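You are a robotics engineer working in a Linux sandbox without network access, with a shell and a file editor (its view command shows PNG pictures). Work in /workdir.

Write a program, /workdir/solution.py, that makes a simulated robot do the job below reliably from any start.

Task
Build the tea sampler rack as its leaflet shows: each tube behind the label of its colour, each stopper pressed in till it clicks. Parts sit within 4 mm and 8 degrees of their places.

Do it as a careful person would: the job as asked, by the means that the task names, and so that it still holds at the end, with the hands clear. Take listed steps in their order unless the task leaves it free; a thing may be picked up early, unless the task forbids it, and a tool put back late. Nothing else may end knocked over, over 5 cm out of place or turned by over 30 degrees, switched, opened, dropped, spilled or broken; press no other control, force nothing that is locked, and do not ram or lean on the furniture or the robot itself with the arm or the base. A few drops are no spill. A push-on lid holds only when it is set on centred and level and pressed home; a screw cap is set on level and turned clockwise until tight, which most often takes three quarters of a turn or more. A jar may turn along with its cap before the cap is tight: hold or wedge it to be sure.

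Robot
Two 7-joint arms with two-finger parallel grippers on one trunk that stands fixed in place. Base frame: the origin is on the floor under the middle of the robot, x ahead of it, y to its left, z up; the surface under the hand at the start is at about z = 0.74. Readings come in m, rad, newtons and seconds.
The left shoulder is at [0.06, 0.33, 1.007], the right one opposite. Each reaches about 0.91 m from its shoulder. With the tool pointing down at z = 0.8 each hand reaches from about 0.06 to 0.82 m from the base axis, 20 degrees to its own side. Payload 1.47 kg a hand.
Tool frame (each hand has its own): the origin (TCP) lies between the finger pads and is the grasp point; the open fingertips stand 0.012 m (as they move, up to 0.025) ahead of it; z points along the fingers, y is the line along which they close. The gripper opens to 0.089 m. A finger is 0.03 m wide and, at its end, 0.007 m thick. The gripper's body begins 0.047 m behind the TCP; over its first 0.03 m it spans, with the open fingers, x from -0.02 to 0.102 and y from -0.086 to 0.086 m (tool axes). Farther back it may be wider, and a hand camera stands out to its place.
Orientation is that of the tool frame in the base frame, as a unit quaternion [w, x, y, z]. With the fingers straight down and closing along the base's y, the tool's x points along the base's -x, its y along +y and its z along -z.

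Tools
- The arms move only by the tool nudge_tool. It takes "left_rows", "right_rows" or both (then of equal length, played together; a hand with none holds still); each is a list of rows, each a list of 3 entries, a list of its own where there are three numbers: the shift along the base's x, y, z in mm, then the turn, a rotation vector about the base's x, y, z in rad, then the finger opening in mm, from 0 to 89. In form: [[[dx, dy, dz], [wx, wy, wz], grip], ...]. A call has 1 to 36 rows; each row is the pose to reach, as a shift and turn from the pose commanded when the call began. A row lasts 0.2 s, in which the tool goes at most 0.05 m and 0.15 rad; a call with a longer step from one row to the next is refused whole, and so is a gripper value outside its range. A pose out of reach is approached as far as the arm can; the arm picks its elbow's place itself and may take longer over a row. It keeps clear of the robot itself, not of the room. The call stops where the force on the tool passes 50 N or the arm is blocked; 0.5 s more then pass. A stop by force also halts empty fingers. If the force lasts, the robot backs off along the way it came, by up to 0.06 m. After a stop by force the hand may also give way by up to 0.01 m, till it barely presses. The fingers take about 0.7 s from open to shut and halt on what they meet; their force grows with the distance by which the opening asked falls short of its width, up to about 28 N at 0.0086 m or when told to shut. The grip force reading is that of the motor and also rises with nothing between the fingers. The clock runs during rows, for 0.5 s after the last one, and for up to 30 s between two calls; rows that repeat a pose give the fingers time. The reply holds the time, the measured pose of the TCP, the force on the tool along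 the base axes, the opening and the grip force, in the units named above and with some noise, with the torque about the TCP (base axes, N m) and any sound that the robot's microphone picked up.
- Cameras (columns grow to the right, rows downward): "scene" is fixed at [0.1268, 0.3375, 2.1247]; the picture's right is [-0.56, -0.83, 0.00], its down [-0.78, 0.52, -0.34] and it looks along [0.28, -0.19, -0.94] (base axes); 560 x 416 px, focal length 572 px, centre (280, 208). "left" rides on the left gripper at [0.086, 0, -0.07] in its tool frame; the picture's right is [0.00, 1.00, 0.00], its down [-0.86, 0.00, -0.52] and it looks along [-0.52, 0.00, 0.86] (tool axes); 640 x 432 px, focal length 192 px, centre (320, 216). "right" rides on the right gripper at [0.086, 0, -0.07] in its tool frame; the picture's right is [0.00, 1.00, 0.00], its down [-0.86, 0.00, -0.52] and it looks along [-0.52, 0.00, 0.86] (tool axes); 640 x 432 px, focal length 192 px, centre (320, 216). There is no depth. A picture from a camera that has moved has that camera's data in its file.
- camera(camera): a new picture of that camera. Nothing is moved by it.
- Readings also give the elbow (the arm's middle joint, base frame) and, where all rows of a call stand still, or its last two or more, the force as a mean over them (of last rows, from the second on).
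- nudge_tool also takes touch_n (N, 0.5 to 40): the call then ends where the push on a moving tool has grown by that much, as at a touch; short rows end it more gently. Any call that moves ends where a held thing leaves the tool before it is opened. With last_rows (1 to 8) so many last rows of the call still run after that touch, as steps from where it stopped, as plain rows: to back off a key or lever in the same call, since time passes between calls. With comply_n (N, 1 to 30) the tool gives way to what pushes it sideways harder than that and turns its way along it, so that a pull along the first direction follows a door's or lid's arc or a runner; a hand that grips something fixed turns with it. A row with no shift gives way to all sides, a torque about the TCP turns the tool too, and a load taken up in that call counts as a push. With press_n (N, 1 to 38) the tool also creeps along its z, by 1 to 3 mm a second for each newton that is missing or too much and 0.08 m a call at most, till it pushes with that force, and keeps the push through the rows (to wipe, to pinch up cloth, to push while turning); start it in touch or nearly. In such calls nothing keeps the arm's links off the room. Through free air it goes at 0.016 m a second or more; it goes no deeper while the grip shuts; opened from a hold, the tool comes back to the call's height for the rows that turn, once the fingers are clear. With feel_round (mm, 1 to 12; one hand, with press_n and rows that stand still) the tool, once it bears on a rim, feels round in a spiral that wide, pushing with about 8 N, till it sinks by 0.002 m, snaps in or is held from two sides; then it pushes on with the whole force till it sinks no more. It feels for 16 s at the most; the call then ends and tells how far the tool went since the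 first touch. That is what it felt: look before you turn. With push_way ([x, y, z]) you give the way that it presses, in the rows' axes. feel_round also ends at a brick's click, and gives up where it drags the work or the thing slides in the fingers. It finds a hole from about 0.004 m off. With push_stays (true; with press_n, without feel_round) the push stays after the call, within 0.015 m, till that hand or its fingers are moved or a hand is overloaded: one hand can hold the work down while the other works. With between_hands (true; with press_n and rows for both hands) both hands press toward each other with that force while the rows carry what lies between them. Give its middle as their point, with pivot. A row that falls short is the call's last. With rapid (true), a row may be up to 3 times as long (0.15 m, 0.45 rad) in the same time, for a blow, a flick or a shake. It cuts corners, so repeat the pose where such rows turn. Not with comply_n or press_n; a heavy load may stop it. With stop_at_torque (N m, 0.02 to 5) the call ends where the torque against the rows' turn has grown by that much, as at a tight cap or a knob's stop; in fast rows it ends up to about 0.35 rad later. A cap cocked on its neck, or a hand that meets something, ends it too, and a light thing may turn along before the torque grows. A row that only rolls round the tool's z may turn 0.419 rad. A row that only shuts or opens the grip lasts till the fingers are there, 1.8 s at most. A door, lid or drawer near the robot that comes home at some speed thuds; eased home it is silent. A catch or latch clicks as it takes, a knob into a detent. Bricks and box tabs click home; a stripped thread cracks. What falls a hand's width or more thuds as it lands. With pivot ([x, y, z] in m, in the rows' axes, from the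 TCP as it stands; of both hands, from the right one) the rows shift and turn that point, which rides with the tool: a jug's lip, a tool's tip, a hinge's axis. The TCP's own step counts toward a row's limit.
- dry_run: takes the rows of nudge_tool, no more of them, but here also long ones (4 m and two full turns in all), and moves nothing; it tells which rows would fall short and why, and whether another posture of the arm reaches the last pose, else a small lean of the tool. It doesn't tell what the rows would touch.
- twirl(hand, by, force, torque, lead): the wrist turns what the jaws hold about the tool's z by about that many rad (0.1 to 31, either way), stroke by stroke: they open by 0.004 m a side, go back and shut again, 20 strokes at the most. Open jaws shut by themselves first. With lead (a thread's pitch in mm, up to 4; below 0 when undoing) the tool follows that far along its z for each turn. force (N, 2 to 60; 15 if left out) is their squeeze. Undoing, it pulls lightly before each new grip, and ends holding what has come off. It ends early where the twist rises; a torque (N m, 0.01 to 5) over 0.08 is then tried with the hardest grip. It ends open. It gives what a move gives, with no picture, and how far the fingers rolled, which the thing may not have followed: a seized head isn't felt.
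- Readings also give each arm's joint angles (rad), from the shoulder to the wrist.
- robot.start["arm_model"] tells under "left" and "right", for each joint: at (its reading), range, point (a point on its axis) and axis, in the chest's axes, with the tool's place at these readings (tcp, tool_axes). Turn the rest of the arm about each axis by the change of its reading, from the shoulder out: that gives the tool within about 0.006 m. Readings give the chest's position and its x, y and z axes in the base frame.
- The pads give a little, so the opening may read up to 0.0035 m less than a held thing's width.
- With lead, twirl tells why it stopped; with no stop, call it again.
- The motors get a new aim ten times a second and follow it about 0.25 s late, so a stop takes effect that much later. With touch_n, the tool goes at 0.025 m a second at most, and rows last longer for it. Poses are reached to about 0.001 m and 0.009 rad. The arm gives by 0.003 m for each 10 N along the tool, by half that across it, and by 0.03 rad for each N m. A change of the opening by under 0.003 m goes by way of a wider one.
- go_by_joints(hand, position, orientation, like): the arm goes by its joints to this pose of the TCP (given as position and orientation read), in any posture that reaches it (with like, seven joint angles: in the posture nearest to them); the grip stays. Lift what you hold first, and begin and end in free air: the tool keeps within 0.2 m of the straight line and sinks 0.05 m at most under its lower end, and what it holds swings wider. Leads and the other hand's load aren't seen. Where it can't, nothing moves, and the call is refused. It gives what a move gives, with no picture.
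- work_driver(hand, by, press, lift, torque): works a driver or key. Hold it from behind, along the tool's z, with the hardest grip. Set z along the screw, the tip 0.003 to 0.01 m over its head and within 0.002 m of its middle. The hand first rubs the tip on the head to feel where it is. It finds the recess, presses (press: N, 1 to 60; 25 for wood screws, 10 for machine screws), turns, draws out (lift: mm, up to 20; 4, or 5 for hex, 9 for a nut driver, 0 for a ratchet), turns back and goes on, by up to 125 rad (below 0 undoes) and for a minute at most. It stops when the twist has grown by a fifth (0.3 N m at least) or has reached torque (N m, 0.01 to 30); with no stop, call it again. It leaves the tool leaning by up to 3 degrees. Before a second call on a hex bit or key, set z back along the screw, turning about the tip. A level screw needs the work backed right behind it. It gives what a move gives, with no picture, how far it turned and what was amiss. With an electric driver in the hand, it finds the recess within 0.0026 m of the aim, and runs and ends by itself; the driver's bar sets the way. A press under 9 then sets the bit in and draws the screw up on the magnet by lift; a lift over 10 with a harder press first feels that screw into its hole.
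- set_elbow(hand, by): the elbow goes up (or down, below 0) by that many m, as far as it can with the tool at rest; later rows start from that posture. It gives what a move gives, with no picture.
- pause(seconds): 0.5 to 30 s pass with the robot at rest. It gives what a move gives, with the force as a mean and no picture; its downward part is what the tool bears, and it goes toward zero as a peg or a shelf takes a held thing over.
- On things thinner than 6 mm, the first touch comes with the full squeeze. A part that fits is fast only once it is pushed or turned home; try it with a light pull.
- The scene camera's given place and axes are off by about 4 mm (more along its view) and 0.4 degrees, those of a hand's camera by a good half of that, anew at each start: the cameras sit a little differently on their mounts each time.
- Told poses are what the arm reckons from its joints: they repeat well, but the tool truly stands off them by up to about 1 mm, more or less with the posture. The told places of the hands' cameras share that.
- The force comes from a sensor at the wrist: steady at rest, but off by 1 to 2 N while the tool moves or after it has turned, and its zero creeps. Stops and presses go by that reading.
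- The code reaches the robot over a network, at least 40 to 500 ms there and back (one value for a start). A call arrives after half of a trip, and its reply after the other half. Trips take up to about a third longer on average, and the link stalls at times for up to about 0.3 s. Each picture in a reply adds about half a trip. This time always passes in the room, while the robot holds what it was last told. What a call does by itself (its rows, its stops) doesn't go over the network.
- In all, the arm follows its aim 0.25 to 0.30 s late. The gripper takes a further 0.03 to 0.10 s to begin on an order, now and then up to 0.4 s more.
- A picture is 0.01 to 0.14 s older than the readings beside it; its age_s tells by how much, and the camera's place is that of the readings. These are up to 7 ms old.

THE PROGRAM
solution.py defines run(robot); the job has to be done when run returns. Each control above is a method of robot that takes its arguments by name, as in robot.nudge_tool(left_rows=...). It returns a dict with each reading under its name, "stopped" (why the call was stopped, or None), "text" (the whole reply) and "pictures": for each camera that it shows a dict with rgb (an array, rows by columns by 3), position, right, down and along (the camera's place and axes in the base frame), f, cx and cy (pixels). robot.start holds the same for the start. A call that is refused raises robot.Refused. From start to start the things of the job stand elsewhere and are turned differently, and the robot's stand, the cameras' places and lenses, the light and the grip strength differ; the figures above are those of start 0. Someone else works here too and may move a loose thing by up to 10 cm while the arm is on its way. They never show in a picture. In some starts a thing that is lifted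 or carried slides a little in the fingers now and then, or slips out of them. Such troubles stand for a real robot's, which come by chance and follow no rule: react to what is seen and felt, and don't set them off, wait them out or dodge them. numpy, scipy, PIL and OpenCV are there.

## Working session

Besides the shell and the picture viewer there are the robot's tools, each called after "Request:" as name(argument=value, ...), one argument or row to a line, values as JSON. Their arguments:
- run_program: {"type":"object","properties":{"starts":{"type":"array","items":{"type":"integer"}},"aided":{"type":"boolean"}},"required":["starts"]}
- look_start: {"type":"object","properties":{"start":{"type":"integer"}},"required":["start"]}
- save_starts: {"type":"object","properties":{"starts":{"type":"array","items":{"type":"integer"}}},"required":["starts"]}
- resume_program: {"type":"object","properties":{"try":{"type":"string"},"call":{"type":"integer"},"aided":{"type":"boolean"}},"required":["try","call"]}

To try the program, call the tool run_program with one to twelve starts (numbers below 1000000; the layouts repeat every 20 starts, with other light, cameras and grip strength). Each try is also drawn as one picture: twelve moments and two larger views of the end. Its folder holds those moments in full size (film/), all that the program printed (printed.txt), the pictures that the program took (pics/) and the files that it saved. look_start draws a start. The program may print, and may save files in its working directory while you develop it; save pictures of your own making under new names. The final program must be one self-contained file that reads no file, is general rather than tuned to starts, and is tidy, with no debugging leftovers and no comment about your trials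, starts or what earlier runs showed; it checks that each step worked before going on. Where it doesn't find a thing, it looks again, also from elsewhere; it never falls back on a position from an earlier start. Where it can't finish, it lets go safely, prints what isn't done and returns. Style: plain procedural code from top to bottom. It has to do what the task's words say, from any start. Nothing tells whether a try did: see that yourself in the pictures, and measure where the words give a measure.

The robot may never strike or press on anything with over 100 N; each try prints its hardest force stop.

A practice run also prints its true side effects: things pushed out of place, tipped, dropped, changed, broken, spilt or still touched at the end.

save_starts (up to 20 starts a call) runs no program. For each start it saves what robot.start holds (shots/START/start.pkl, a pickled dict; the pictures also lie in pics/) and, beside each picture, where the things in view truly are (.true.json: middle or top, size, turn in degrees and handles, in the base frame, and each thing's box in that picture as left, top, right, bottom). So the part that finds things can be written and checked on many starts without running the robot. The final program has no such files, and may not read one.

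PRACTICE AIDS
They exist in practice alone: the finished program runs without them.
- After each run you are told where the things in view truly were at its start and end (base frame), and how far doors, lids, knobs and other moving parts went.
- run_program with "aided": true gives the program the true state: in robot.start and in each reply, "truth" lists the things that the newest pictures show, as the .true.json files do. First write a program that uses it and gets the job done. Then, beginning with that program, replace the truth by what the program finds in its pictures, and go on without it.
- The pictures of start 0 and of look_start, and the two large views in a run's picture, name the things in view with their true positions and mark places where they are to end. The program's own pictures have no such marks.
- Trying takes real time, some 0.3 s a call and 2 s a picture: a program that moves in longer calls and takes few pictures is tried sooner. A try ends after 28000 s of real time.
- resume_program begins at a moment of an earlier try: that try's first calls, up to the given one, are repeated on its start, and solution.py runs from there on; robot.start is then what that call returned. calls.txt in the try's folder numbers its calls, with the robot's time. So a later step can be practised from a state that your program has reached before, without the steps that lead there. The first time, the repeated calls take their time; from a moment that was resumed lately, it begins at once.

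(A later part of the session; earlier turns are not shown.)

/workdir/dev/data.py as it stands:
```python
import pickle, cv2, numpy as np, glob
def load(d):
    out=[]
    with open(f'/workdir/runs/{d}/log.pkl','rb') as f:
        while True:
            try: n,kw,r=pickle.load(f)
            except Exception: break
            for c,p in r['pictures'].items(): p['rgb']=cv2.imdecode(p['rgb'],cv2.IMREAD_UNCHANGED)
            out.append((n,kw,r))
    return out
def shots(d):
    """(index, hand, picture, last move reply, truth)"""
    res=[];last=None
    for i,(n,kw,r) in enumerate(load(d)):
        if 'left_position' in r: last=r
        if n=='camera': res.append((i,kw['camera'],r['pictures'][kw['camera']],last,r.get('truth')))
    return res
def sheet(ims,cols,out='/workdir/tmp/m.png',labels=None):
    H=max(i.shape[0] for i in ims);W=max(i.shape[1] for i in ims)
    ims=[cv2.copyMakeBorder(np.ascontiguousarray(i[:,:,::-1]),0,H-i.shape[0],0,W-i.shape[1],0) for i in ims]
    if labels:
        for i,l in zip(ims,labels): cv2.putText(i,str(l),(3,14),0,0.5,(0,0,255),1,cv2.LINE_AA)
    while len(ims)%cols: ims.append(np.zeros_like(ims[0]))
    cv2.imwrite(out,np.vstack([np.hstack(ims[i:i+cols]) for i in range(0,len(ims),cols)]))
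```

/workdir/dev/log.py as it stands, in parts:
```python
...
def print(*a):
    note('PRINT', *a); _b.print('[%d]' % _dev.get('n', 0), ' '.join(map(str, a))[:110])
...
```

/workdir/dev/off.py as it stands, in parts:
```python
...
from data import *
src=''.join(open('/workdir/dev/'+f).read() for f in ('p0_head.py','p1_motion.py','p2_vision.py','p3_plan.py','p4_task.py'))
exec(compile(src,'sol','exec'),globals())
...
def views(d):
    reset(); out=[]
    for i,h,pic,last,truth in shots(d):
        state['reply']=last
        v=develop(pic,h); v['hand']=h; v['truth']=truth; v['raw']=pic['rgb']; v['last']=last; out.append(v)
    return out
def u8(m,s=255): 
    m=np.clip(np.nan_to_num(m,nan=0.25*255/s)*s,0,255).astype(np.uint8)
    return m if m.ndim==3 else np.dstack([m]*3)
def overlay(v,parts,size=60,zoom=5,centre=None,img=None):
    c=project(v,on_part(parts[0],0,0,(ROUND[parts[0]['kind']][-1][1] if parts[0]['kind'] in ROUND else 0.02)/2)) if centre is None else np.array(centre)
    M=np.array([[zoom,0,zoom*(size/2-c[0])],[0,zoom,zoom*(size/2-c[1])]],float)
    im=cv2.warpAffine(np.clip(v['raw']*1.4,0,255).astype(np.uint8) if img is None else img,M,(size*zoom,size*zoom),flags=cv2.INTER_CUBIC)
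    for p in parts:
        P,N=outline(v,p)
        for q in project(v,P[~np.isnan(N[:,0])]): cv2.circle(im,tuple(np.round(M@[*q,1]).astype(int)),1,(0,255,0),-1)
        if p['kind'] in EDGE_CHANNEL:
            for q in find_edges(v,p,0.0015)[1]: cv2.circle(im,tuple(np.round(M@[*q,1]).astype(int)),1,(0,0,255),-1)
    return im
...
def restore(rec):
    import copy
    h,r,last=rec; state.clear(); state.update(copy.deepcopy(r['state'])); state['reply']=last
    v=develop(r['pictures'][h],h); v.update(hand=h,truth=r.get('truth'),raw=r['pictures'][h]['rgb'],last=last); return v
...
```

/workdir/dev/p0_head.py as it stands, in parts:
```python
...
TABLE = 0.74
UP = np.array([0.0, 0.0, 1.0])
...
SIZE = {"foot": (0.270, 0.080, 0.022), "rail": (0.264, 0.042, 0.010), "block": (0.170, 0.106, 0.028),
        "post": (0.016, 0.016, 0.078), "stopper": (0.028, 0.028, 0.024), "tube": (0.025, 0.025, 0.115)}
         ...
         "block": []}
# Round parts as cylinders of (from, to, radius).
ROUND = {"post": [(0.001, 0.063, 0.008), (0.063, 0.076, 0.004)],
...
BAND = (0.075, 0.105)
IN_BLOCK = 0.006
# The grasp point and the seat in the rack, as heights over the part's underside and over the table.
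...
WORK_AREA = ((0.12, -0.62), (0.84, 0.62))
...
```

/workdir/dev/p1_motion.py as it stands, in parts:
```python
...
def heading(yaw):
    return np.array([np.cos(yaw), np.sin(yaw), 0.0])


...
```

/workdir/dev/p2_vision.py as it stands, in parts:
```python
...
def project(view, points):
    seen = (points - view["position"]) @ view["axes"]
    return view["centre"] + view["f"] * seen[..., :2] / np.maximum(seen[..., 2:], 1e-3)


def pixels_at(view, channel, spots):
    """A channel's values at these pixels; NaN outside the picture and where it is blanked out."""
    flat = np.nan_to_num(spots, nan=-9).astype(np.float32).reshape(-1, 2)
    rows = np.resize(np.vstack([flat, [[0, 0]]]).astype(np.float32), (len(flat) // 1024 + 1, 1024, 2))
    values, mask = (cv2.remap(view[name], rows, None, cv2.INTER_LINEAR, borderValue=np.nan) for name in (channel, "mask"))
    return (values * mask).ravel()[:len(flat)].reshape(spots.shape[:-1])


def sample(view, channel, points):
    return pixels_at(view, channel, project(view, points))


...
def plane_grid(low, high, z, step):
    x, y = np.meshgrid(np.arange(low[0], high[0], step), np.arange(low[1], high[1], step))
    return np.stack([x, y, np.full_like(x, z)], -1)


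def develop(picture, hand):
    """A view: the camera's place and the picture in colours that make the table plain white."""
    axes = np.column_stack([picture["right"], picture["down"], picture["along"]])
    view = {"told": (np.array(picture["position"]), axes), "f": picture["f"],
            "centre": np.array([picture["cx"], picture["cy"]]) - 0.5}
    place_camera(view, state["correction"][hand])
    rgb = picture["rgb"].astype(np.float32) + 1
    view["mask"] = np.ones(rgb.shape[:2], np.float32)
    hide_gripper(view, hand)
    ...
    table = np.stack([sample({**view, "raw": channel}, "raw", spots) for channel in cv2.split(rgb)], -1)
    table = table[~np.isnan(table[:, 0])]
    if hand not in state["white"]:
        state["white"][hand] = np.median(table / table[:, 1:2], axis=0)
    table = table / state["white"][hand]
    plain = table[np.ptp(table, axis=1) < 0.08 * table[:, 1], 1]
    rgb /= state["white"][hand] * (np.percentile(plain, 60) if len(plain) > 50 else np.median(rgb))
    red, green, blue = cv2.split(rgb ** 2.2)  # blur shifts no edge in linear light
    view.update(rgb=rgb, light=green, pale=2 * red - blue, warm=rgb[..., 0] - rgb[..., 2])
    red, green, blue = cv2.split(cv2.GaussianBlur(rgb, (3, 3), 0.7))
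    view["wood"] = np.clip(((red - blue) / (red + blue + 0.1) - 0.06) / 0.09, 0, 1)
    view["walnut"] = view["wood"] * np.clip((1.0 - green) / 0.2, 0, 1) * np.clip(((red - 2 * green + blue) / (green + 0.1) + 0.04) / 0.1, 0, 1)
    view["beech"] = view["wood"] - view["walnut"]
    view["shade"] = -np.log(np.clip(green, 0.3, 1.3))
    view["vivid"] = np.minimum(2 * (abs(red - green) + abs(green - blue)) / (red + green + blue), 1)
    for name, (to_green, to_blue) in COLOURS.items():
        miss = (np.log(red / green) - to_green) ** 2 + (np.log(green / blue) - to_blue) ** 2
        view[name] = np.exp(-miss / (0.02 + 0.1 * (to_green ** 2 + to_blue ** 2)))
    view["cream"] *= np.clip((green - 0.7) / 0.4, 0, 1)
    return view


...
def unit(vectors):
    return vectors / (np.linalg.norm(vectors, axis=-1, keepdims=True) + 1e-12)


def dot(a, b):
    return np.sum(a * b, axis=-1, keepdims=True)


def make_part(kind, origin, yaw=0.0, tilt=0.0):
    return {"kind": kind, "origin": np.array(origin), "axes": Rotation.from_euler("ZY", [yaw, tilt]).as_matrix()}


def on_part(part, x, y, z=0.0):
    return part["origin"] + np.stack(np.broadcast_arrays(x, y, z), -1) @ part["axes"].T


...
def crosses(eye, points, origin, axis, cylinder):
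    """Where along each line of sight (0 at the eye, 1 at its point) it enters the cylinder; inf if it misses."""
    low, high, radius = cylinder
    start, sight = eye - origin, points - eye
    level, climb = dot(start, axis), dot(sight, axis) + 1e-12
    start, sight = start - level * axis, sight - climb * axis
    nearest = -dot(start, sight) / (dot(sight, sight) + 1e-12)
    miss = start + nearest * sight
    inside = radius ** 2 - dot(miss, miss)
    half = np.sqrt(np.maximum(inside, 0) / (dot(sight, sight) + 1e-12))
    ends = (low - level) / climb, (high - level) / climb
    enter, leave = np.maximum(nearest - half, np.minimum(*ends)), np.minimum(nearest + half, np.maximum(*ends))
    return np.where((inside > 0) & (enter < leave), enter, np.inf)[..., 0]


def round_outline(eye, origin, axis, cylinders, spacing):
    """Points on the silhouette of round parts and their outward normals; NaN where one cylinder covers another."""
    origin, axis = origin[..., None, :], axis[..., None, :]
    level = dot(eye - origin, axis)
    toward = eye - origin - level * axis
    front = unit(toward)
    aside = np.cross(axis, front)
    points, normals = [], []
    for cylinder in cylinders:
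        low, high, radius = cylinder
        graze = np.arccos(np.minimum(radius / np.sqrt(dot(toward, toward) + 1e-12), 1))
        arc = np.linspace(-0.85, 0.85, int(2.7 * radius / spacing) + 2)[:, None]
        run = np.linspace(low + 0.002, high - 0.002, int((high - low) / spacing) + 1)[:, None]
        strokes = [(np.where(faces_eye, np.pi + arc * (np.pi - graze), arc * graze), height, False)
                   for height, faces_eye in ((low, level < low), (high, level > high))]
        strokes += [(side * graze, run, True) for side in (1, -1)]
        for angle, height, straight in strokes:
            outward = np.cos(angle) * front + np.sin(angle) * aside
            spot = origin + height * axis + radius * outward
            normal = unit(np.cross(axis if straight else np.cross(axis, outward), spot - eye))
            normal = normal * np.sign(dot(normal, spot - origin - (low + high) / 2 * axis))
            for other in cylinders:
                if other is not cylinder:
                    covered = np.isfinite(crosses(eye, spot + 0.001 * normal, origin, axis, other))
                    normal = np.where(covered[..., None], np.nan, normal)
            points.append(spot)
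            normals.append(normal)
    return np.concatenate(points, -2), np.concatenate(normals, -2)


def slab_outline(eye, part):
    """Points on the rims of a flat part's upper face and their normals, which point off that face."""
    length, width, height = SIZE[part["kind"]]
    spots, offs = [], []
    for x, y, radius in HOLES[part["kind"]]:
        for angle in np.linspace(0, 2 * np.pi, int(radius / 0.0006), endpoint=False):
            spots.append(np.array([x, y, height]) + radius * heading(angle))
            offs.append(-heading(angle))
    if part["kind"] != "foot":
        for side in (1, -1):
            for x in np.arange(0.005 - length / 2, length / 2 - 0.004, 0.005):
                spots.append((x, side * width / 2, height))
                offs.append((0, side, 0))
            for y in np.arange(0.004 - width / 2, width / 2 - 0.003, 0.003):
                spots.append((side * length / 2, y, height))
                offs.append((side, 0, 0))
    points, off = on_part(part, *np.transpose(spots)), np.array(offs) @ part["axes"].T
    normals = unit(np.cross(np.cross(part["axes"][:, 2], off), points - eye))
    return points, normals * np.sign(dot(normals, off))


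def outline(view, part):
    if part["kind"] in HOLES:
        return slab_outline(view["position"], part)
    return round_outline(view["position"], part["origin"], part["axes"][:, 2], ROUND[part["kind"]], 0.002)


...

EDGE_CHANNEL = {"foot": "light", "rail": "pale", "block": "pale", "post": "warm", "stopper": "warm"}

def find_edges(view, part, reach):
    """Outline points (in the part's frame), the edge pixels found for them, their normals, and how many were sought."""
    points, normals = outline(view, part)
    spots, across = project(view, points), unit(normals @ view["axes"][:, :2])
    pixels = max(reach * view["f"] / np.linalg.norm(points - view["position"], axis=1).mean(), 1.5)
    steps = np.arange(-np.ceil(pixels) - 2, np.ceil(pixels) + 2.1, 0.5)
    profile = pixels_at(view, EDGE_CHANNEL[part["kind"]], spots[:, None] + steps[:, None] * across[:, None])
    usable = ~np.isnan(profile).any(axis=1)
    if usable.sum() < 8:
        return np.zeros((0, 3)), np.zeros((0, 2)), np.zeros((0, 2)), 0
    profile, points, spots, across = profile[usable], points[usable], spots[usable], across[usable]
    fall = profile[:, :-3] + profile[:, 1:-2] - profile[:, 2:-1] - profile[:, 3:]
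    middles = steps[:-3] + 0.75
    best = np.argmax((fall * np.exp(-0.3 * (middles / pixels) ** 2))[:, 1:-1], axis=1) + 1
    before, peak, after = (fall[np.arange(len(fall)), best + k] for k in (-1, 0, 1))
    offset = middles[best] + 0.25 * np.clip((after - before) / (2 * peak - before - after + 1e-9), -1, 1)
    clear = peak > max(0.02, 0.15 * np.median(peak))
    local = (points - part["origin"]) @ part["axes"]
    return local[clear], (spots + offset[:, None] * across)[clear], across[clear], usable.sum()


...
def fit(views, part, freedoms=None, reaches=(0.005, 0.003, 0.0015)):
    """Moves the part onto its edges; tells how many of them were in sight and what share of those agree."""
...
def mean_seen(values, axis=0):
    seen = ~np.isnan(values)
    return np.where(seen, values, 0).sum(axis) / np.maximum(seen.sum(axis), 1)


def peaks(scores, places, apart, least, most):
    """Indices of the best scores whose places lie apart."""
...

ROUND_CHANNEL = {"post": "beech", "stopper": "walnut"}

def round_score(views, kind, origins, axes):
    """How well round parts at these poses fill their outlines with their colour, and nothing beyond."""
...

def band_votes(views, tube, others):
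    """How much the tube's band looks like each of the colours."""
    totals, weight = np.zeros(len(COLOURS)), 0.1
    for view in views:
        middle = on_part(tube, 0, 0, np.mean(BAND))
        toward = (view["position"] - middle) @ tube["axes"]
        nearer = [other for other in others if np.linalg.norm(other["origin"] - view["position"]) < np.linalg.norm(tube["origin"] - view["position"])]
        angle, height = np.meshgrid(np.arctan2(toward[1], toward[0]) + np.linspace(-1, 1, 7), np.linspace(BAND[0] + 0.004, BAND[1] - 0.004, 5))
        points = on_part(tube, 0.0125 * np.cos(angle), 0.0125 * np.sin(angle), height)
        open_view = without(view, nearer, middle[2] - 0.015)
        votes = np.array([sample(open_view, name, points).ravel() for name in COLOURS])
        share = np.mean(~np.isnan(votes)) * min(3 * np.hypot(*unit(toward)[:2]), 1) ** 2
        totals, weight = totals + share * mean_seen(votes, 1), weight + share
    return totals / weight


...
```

View /workdir/tmp/m.png

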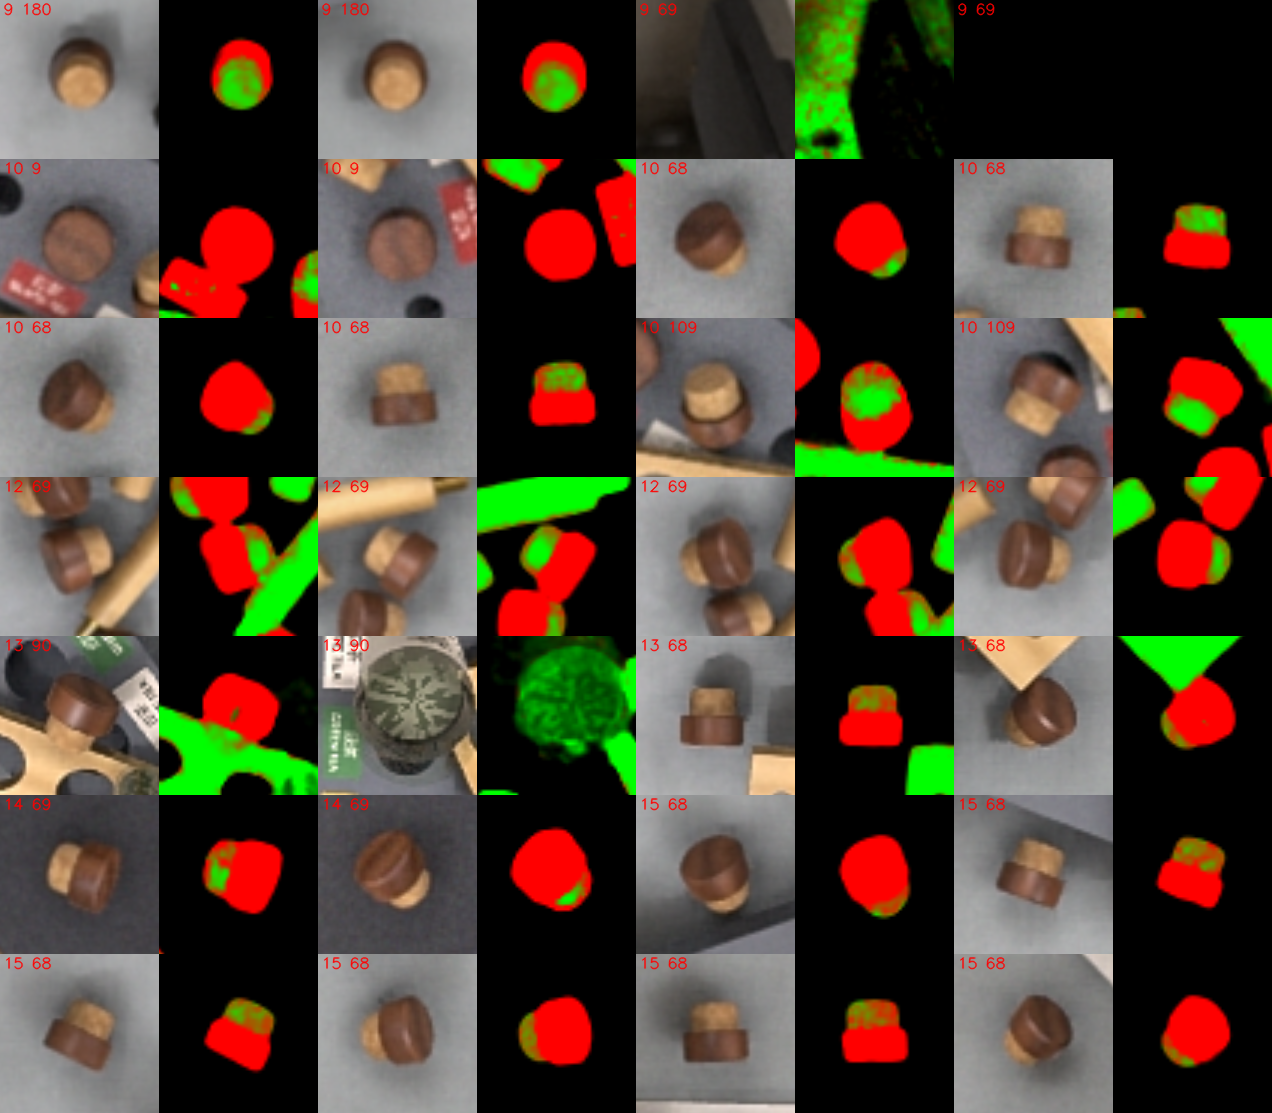

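```bash
cd /workdir/dev; cat > z2.py <<'E'
from off import *
C=pickle.load(open('cases.pkl','rb'))
def pix(c,r):
    out=[]
    for k in range(3):
        v=restore(c['recs'][k]); p=project(v,np.array(c['t']['centre'])); d=np.linalg.norm(v['position']-c['t']['centre'])
        yy,xx=np.mgrid[:432,:640]; m=np.hypot(xx-p[0],yy-p[1])<r*v['f']/d
        out.append(cv2.GaussianBlur(v['rgb'],(3,3),0.7)[m])
    return np.concatenate(out)
q=lambda a:np.round(np.percentile(a,[10,50,90]),2)
for c in C:
    if c['t']['centre'][0]>0.8: continue
    P=pix(c,{'stopper':0.011,'post':0.006,'rail':0.02,'tube':0.009}[c['kind']]); r,g,b=P.T
    s=(r-b)/(r+b+0.1); h=(g-b)/np.maximum(r-b,1e-3); m=s>0.1
    if c['kind']=='stopper': print(c['run'][9:],'st',np.histogram(h[m],np.arange(0.1,0.81,0.05))[0]*100//m.sum(),'sat',q(s[m]))
    elif c['kind']=='tube': print(c['run'][9:],c['colour'],'gb',q((g-b)/(g+b+0.1)),'rg',q((r-g)/(r+g+0.1)),'g',q(g))
    else: print(c['run'][9:],c['kind'],'hue',q(h[m]),'sat',q(s[m]),'g',q(g[m]))
E
python3 z2.py | sort -k2,2 -s
```

```text
9 blue gb [0.1  0.14 0.17] rg [-0.03 -0.02 -0.01] g [0.31 0.47 0.57]
14 blue gb [0.03 0.1  0.12] rg [-0.03 -0.02  0.  ] g [0.41 0.51 0.74]
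12 cream gb [0.08 0.09 0.12] rg [-0.01 -0.    0.01] g [0.64 0.81 0.98]
14 cream gb [0.08 0.09 0.12] rg [-0.01  0.    0.01] g [0.65 0.93 1.07]
15 cream gb [0.06 0.09 0.11] rg [0.   0.01 0.01] g [0.66 0.92 1.06]
9 green gb [0.17 0.2  0.24] rg [-0.08 -0.07 -0.06] g [0.49 0.6  0.7 ]
9 post hue [0.51 0.55 0.56] sat [0.24 0.28 0.31] g [0.75 0.98 1.05]
9 post hue [0.52 0.53 0.54] sat [0.27 0.32 0.34] g [0.52 0.6  0.68]
10 post hue [0.51 0.54 0.57] sat [0.27 0.28 0.3 ] g [0.65 0.78 0.87]
12 post hue [0.53 0.54 0.56] sat [0.27 0.29 0.31] g [0.67 0.9  0.99]
12 post hue [0.55 0.56 0.57] sat [0.23 0.25 0.31] g [0.88 1.2  1.29]
13 post hue [0.54 0.55 0.56] sat [0.25 0.28 0.28] g [0.78 1.01 1.12]
14 post hue [0.53 0.55 0.56] sat [0.29 0.31 0.32] g [0.94 1.03 1.06]
14 post hue [0.54 0.56 0.58] sat [0.25 0.26 0.28] g [1.   1.19 1.25]
12 rail hue [0.52 0.55 0.58] sat [0.18 0.23 0.28] g [0.39 1.16 1.32]
15 rail hue [0.53 0.55 0.58] sat [0.2  0.25 0.29] g [0.48 1.14 1.3 ]
10 red gb [0.01 0.03 0.05] rg [0.04 0.06 0.07] g [0.33 0.38 0.45]
12 red gb [0.01 0.04 0.05] rg [0.03 0.06 0.08] g [0.32 0.37 0.57]
13 red gb [0.02 0.04 0.06] rg [0.05 0.07 0.09] g [0.32 0.39 0.51]
15 red gb [0.02 0.03 0.04] rg [0.04 0.06 0.07] g [0.34 0.4  0.45]
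9 st [ 0  0  0  0  0  1  9 69 20  0  0  0  0  0] sat [0.27 0.31 0.33]
10 st [ 0  1 14 51 32  0  0  0  0  0  0  0  0  0] sat [0.21 0.26 0.29]
10 st [ 0  0  2 31 32  9  6  9  8  0  0  0  0  0] sat [0.23 0.28 0.33]
10 st [ 0  0  4 32 28 10  7 12  3  0  0  0  0  0] sat [0.22 0.28 0.32]
10 st [ 0  0  2 10  7  4  7 22 45  0  0  0  0  0] sat [0.24 0.28 0.31]
12 st [ 0  0  4 30 16  7  6 12 23  0  0  0  0  0] sat [0.21 0.27 0.31]
12 st [ 0  0  4 29 43  7  5  6  2  0  0  0  0  0] sat [0.24 0.3  0.35]
13 st [ 0  3  6 10 28  9  4 13  1  0  0  0  1  0] sat [0.11 0.28 0.35]
13 st [ 0  0  2 27 30  9  7 23  1  0  0  0  0  0] sat [0.22 0.29 0.33]
14 st [ 0  1  5 19 39 12  6 11  3  0  0  0  0  0] sat [0.25 0.32 0.39]
15 st [ 0  0  4 33 35  6  6 13  0  0  0  0  0  0] sat [0.22 0.29 0.34]
15 st [ 0  0  2 26 33  6  7 21  1  0  0  0  0  0] sat [0.24 0.29 0.33]
15 st [ 0  0  1 19 38 10  7 22  0  0  0  0  0  0] sat [0.24 0.3  0.35]
15 st [ 0  0  1 32 22  4  3  4 28  2  0  0  0  0] sat [0.24 0.27 0.33]
```

```bash
cd /workdir/dev; mkdir -p bak1 && cp p?_*.py bak1/ && python3 - <<'E'
import re
s=open('p2_vision.py').read()
old=s[s.index('    view["wood"] = np.clip'):s.index('    view["shade"] =')]
new='''    hue = (green - blue) / np.maximum(red - blue, 0.01)
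    view["wood"] = ramp((red - blue) / (red + blue + 0.1), 0.06, 0.15)
    view["walnut"] = view["wood"] * ramp(hue, 0.12, 0.19) * ramp(hue, 0.44, 0.38)
    view["beech"] = view["wood"] * ramp(hue, 0.38, 0.44) * ramp(hue, 0.74, 0.68)
    yellowness = (red + green - 2 * blue) / (red + green + 2 * blue + 0.2) + 0.15 * np.clip(0.6 - green, 0, 0.2)
    view["tea"] = ramp(yellowness, 0.03, 0.065) * ramp((red - green) / (red + green + 0.1), 0.10, 0.075)
'''
s=s.replace(old,new)
s=s.replace('view["cream"] *= np.clip((green - 0.7) / 0.4, 0, 1)','view["cream"] *= ramp(green, 0.7, 1.2)')
s=s.replace('''def develop(picture''','''def ramp(values, none, full):
    return np.clip((values - none) / (full - none), 0, 1)


def develop(picture''')
open('p2_vision.py','w').write(s)
E
cat > z2.py <<'E'
from off import *
C=pickle.load(open('cases.pkl','rb'))
ims=[];lab=[];seen=set()
for c in C:
    if c['kind']=='tube' and c['run'] not in seen:
        seen.add(c['run']); v=restore(c['recs'][1] if len(seen)%2 else c['ov'][3])
        ims+= [u8(v['rgb'],170)[:330,100:540], u8(np.dstack([v['walnut'],v['tea'],v['beech']]))[:330,100:540], u8(np.dstack([v['red']+v['yellow'],v['green']+v['yellow'],v['blue']])+v['cream'][...,None])[:330,100:540]]
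sheet([cv2.resize(i,None,fx=.8,fy=.8,interpolation=cv2.INTER_AREA) for i in ims[:15]],3)
E
python3 z2.py
```

```text
(no output)
```

View /workdir/tmp/m.png

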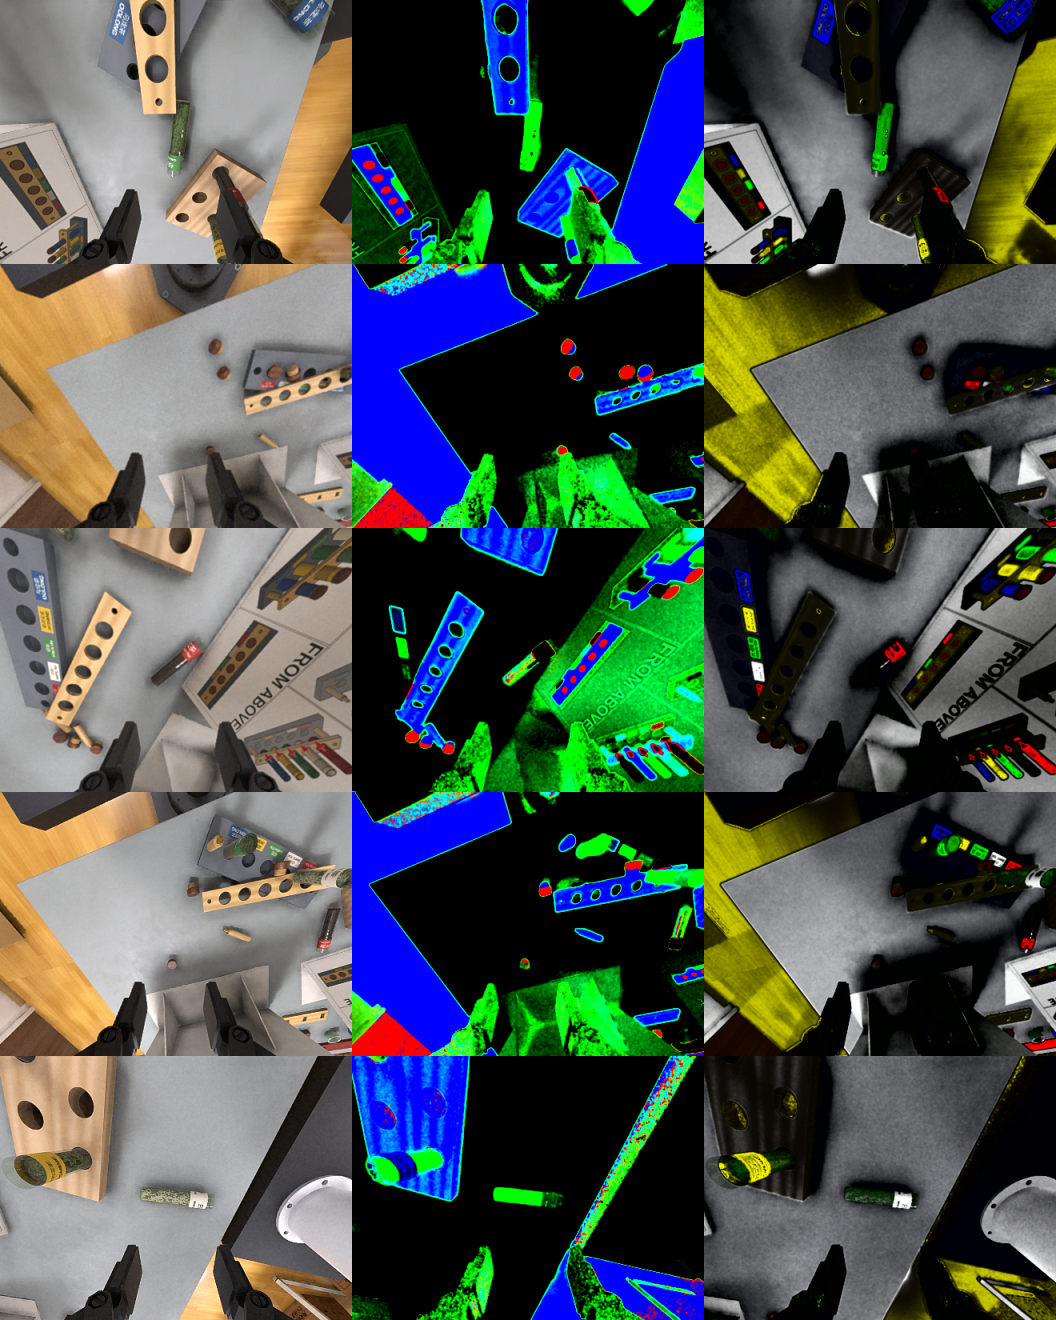

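```bash
cd /workdir/dev; python3 - <<'E'
s=open('p0_head.py').read()
old=s[s.index('# Round parts as cylinders'):s.index('IN_BLOCK =')]
new='''# Round parts as cylinders of (from, to, radius, colour), the most telling one first.
ROUND = {"post": [(0.001, 0.063, 0.008, "beech"), (0.063, 0.076, 0.004, "beech")],
         "stopper": [(0.012, 0.0225, 0.0138, "walnut"), (0.002, 0.012, 0.010, "beech")],
         "tube": [(0.002, 0.075, 0.0115, "tea"), (0.075, 0.105, 0.0125, "band")]}
BAND = ROUND["tube"][1]
'''
s=s.replace(old,new); open('p0_head.py','w').write(s)

s=open('p2_vision.py').read()
s=s.replace('''ramp((red - green) / (red + green + 0.1), 0.10, 0.075)
''','''ramp((red - green) / (red + green + 0.1), 0.10, 0.075) * (1 - view["beech"])
''')
s=s.replace('''    low, high, radius = cylinder
    start, sight = eye''','''    low, high, radius, _ = cylinder
    start, sight = eye''')
old=s[s.index('def round_outline'):s.index('def slab_outline')]
new='''def round_outline(eye, kind, origin, axis, cylinder, spacing):
    """Points on the outline of one cylinder of round parts and their outward normals; NaN where another covers it."""
    low, high, radius, colour = cylinder
    origin, axis = origin[..., None, :], axis[..., None, :]
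    level = dot(eye - origin, axis)
    toward = eye - origin - level * axis
    front = unit(toward)
    aside = np.cross(axis, front)
    graze = np.arccos(np.minimum(radius / np.sqrt(dot(toward, toward) + 1e-12), 1))
    arc = np.linspace(-0.85, 0.85, int(2.7 * radius / spacing) + 2)[:, None]
    run = np.linspace(low + 0.002, high - 0.002, int((high - low) / spacing) + 1)[:, None]
    strokes = [(side * graze, run, 0) for side in (1, -1)]
    for height, end in ((low, -1), (high, 1)):
        shows_face = (end * (level - height) > 0) & (colour != "band")
        strokes.append((np.where(shows_face, np.pi + arc * (np.pi - graze), arc * graze), height, end))
    points, normals = [], []
    for angle, height, end in strokes:
        outward = np.cos(angle) * front + np.sin(angle) * aside
        points.append(origin + height * axis + radius * outward)
        normal = unit(np.cross(np.cross(axis, outward) if end else axis, points[-1] - eye))
        normals.append(normal * np.sign(dot(normal, end * axis if end else outward)))
    points, normals = np.concatenate(points, -2), np.concatenate(normals, -2)
    for other in ROUND[kind]:
        if other != cylinder and colour != "band":
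            normals[np.isfinite(crosses(eye, points + 0.001 * normals, origin, axis, other))] = np.nan
    return points, normals


'''
s=s.replace(old,new)
s=s.replace('''    return round_outline(view["position"], part["origin"], part["axes"][:, 2], ROUND[part["kind"]], 0.002)
''','''    strokes = [round_outline(view["position"], part["kind"], part["origin"], part["axes"][:, 2], cylinder, 0.002)
               for cylinder in ROUND[part["kind"]] if cylinder[3] != "tea"]
    return tuple(np.concatenate(stroke) for stroke in zip(*strokes))
''')
old=s[s.index('EDGE_CHANNEL ='):s.index('    middles = steps[:-3]')]
new='''# What falls off at a part's edge; a tube's band may be darker or lighter than what is round it.
EDGE_CHANNELS = {"foot": ["light"], "rail": ["pale"], "block": ["pale"], "post": ["warm"], "stopper": ["warm"],
                 "tube": ["light", "warm", "rosy"]}


def find_edges(view, part, reach):
    """Outline points (in the part's frame), the edge pixels found for them, their normals, and how many were sought."""
    points, normals = outline(view, part)
    spots, across = project(view, points), unit(normals @ view["axes"][:, :2])
    pixels = max(reach * view["f"] / np.linalg.norm(points - view["position"], axis=1).mean(), 1.5)
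    steps = np.arange(-np.ceil(pixels) - 2, np.ceil(pixels) + 2.1, 0.5)
    lines = spots[:, None] + steps[:, None] * across[:, None]
    profile = np.array([pixels_at(view, channel, lines) for channel in EDGE_CHANNELS[part["kind"]]])
    usable = ~np.isnan(profile).any(axis=(0, 2))
    if usable.sum() < 8:
        return np.zeros((0, 3)), np.zeros((0, 2)), np.zeros((0, 2)), 0
    profile, points, spots, across = profile[:, usable], points[usable], spots[usable], across[usable]
    fall = profile[..., :-3] + profile[..., 1:-2] - profile[..., 2:-1] - profile[..., 3:]
    fall = fall[0] if len(fall) == 1 else np.linalg.norm(fall, axis=0)
'''
s=s.replace(old,new)
s=s.replace('warm=rgb[..., 0] - rgb[..., 2])','warm=rgb[..., 0] - rgb[..., 2], rosy=2 * (rgb[..., 0] - rgb[..., 1]))')
old=s[s.index('ROUND_CHANNEL ='):s.index('def band_votes')]
new='''def round_score(views, part, origins, axes):
    """How well a round part at these poses fills its outline with its colours, and nothing beyond."""
    scores, weights = [], []
    for view in views:
        contrast = []
        for cylinder in ROUND[part["kind"]]:
            channel = part["colour"] if cylinder is BAND else cylinder[3]
            points, normals = round_outline(view["position"], part["kind"], origins, axes, cylinder, 0.008)
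            margin = 0.001 + np.linalg.norm(points - view["position"], axis=-1, keepdims=True) * 1.2 / view["f"]
            inside, outside = points - np.minimum(margin, 0.003) * normals, points + 1.3 * margin * normals
            contrast.append(sample(view, channel, inside) - sample(view, channel, outside))
        contrast = np.concatenate(contrast, -1)
        scores.append(np.maximum(mean_seen(contrast, -1), 0) ** 2)
        weights.append(np.mean(~np.isnan(contrast), -1))
    return np.sum(np.multiply(scores, weights), 0) / np.maximum(np.sum(weights, 0), 0.4 * np.sqrt(len(views)))


def score_of(views, part):
    return round_score(views, part, part["origin"], part["axes"][:, 2])


def scan_for_upright(views, kind, area=WORK_AREA):
    """Likely places of posts or stoppers that stand on the table, the best first."""
    low, high, _, colour = ROUND[kind][0]
    origins = plane_grid(*area, TABLE, 0.0025).reshape(-1, 3)
    origins = origins[mean_seen(np.array([sample(view, colour, origins + (low + high) / 2 * UP) for view in views])) > 0.6]
    scores = round_score(views, {"kind": kind}, origins, UP)
    return [{**make_part(kind, origins[i]), "score": scores[i]} for i in peaks(scores, origins, 0.02, 0.2, 12)]


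def blobs(views, kind, area):
    """Places on or over the table that have a round part's colour and about its width in the views."""
    _, _, radius, colour = ROUND[kind][0]
    spots = np.concatenate([plane_grid(*area, z, 0.005).reshape(-1, 3) for z in np.arange(TABLE + 0.008, TABLE + 0.14, 0.005)])
    fill = np.array([sample(view, colour, spots) for view in views])
    spots = spots[(mean_seen(fill) > 0.6) & (np.nansum(fill, 0) > 1.3)]
    ring = np.array([heading(angle)[:2] for angle in np.arange(8) * np.pi / 4])
    contrast = []
    for view in views:
        size = radius * view["f"] / np.linalg.norm(spots - view["position"], axis=1)[:, None, None]
        inner, outer = (mean_seen(pixels_at(view, colour, project(view, spots)[:, None] + scale * size * ring), 1) for scale in (0.5, 1.8))
        contrast.append(np.maximum(inner - outer, 0))
    return spots[peaks(np.sum(contrast, 0), spots, 0.025, 0.5, 8)]


def scan_for_strays(views, part, area):
    """Likely poses, in any attitude, of a round part like this one, the best first."""
    low, high, _, _ = ROUND[part["kind"]][0]
    chance = np.random.default_rng(0)
    found = []
    for blob in blobs(views, part["kind"], area):
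        axes = unit(chance.normal(size=(1200, 3)))
        middles = blob + 0.003 * chance.normal(size=axes.shape) + (high - low) * chance.uniform(-0.4, 0.4, (len(axes), 1)) * axes
        for spread in (1.0, 0.7, 0.5, 0.35, 0.2, 0.1, 0.0):
            scores = round_score(views, part, middles - (low + high) / 2 * axes, axes)
            best = np.repeat(np.argsort(-scores)[:15], 20)
            noise = spread * chance.normal(size=(3, len(best), 3))
            noise[:, ::20] = 0
            middles = middles[best] + 0.003 * noise[0] + 0.15 * (high - low) * noise[1, :, :1] * axes[best]
            axes = unit(axes[best] + 0.005 / (high - low) * noise[2])
            axes[1::5] *= -1
        axis = axes[0]
        pose = make_part(part["kind"], middles[0] - (low + high) / 2 * axis, np.arctan2(axis[1], axis[0]), np.arccos(axis[2]))
        found.append({**pose, "colour": part.get("colour"), "score": scores.max()})
    return sorted(found, key=lambda pose: -pose["score"])


'''
s=s.replace(old,new)
s=s.replace('middle = on_part(tube, 0, 0, np.mean(BAND))','middle = on_part(tube, 0, 0, np.mean(BAND[:2]))')
open('p2_vision.py','w').write(s)
s=open('off.py').read()
s=s.replace("if p['kind'] in EDGE_CHANNEL:","if 1:").replace("(ROUND[parts[0]['kind']][-1][1] if parts[0]['kind'] in ROUND else 0.02)/2","SIZE[parts[0]['kind']][2]/2")
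open('off.py','w').write(s)
E
cat > t10.py <<'E'
from off import *
import time
C=pickle.load(open('cases.pkl','rb'))
mode=sys.argv[1]; kinds=sys.argv[2].split(',')
for c in C:
    if c['kind'] not in kinds or c['t']['centre'][0]>0.8: continue
    vs=[restore(r) for r in c['recs' if mode=='close' else 'ov']]; T=np.array(c['t']['centre']); t0=time.time()
    r=0.04 if mode=='close' else 0.1
    f=scan_for_strays(vs,c,(T-r,T+r))
    if not f: print(c['run'],c['kind'],'NONE'); continue
    err=lambda p:np.round(1000*(on_part(p,0,0,SIZE[c['kind']][2]/2)-T),1); tilt=lambda p:round(np.degrees(np.arccos(p['axes'][2,2])))
    k=int(np.argmin([np.linalg.norm(err(p))>12 for p in f])); p=f[k]
    g=fit(vs,p,np.eye(6),(0.003,0.0015))
    print(c['run'][9:],c['i'],c['colour'] or c['kind'],c['t']['tilt'],'| rank',k,'%.2f'%p['score'],err(p),tilt(p),'| fit',err(g),tilt(g),'%.2f'%g['agree'],'%.2f'%score_of(vs,g),'dax %.0f'%np.degrees(np.arccos(min(1,p['axes'][:,2]@g['axes'][:,2]))),'| others',[round(float(q['score']),2) for q in f if np.linalg.norm(err(q))>20][:2],'%.1fs'%(time.time()-t0))
E
python3 t10.py close stopper,post,tube
```

```text
9 118 post 90 | rank 0 0.89 [-0.9 -0.3  1.6] 89 | fit [-0.3  0.4  0.3] 90 0.92 0.83 dax 2 | others [0.38, 0.37] 0.8s
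9 124 post 90 | rank 0 0.79 [-0.2  0.8  2.2] 91 | fit [-0.6  1.1  0.5] 90 0.85 0.74 dax 1 | others [0.35, 0.29] 1.0s
9 130 green 90 | rank 0 0.45 [-1.3 -0.3  1. ] 89 | fit [0.2 0.3 4.8] 101 0.86 0.26 dax 12 | others [0.22, 0.19] 1.1s
9 137 blue 90 | rank 0 0.67 [-1.1 -0.5  1.2] 92 | fit [-0.7  0.3  3.3] 99 0.83 0.47 dax 7 | others [0.17, 0.16] 1.1s
009_start9 stopper NONE
10 134 post 90 | rank 0 0.91 [ 2.8 -0.4  1.8] 96 | fit [ 2.1 -0.8  0.5] 93 0.98 0.89 dax 4 | others [0.62, 0.53] 1.0s
10 140 red 90 | rank 0 0.43 [ 1.1 -1.  -1.6] 88 | fit [ 0.  -0.8  4.1] 97 0.89 0.32 dax 9 | others [0.15, 0.13] 1.1s
10 148 stopper 9 | rank 0 0.95 [ 1.2 -2.1 -2. ] 7 | fit [ 2.  -2.2  0. ] 17 0.82 0.89 dax 10 | others [0.78, 0.61] 0.9s
10 156 stopper 68 | rank 0 0.96 [ 2.7 -0.7  0.7] 63 | fit [ 2.5 -0.4  0.6] 63 0.87 0.96 dax 1 | others [0.12] 0.3s
10 162 stopper 68 | rank 0 0.94 [ 2.2  0.3 -1. ] 65 | fit [2.4 0.2 0.2] 64 0.84 0.94 dax 1 | others [0.25, 0.17] 0.5s
10 168 stopper 109 | rank 2 0.83 [ 3.1 -0.4  2.6] 101 | fit [ 1.9 -0.6  0.9] 104 0.85 0.70 dax 3 | others [0.99, 0.95] 0.8s
12 118 post 90 | rank 0 0.87 [-0.6 -0.3  3. ] 89 | fit [ 0.  -1.   1.1] 89 0.96 0.86 dax 0 | others [0.5, 0.41] 1.0s
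12 124 post 90 | rank 0 0.91 [ 0.5 -0.8  0.3] 90 | fit [ 0.3 -0.8  0.5] 90 0.92 0.91 dax 0 | others [0.61, 0.6] 1.0s
12 136 red 90 | rank 0 0.45 [-0.7  0.8 -0.7] 87 | fit [ 0.5  1.4 -7.1] 82 0.87 0.33 dax 5 | others [0.14, 0.1] 1.1s
12 142 cream 90 | rank 0 0.63 [-1.1  1.4 -4.3] 88 | fit [-0.8 -0.7  2.4] 98 0.75 0.47 dax 10 | others [0.25, 0.19] 1.1s
12 149 stopper 69 | rank 2 0.75 [-1.2 -0.1 -0. ] 64 | fit [-0.7 -0.3 -0.1] 62 0.94 0.74 dax 4 | others [0.87, 0.83] 0.9s
12 156 stopper 69 | rank 0 0.85 [ 0.9 -0.6  1.6] 67 | fit [ 0.4 -0.6 -0.2] 66 0.95 0.83 dax 3 | others [0.72, 0.28] 0.8s
13 125 post 90 | rank 0 0.73 [-1.3 -1.3  7.5] 101 | fit [ 0.4 -1.6  0.5] 92 0.97 0.99 dax 10 | others [0.6, 0.6] 0.9s
13 131 red 90 | rank 0 0.40 [ 0.7  1.8 -1. ] 88 | fit [-0.1 -1.6  4. ] 100 0.84 0.20 dax 13 | others [0.1] 0.7s
13 138 stopper 90 | rank 0 0.35 [  1.   -1.4 -11.1] 15 | fit [-0.2 -0.6 -5.6] 13 0.64 0.29 dax 3 | others [0.18, 0.11] 0.4s
13 145 stopper 68 | rank 0 0.95 [ 0.  -1.7 -1.1] 60 | fit [ 0.1 -0.9  0.8] 60 0.81 0.93 dax 1 | others [] 0.2s
14 128 post 90 | rank 0 0.52 [ 25.4  17.  -19.9] 15 | fit [ 23.7  15.8 -16.6] 19 0.57 0.40 dax 4 | others [0.52, 0.51] 0.8s
14 134 post 106 | rank 0 0.50 [5.7 3.1 5.6] 126 | fit [-0.3  0.2  2.6] 110 0.93 0.46 dax 16 | others [0.37, 0.37] 0.8s
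14 140 cream 90 | rank 0 0.69 [-1.2  0.8 -0.1] 91 | fit [-0.7 -0.7  3. ] 99 0.79 0.55 dax 8 | others [0.27, 0.14] 1.0s
14 148 blue 97 | rank 0 0.61 [ 0.6 -0.6  1.5] 99 | fit [ 0.4 -0.8  3.7] 106 0.79 0.41 dax 7 | others [0.21, 0.16] 1.0s
14 155 stopper 69 | rank 0 0.97 [-0.8  0.   1.3] 62 | fit [-0.7  0.2 -0.6] 62 0.96 0.94 dax 1 | others [] 0.2s
15 134 red 90 | rank 0 0.44 [ 0.4  0.6 -2. ] 88 | fit [-0.3 -0.9  4.7] 97 0.94 0.38 dax 9 | others [0.12, 0.08] 1.0s
15 142 cream 75 | rank 0 0.51 [-0.2 -0.1 -0.2] 74 | fit [-0.3 -3.2 -4.3] 67 0.73 0.22 dax 7 | others [0.14, 0.12] 1.0s
15 148 stopper 68 | rank 0 0.97 [1.8 1.5 0.4] 64 | fit [0.9 1.5 1. ] 62 0.95 0.95 dax 1 | others [0.1] 0.3s
15 155 stopper 68 | rank 0 0.99 [-0.7  1.3 -0.9] 63 | fit [-0.6  1.4  0.7] 63 0.95 0.98 dax 1 | others [0.21] 0.3s
15 161 stopper 68 | rank 0 0.97 [-0.3 -0.3 -1.8] 61 | fit [-0.5 -0.2 -0.5] 62 0.97 0.94 dax 3 | others [] 0.2s
15 167 stopper 8 | rank 0 0.43 [-2.1  1.4  7.2] 161 | fit [-3.7  2.  12.4] 154 0.72 0.27 dax 10 | others [0.25, 0.13] 0.4s
```

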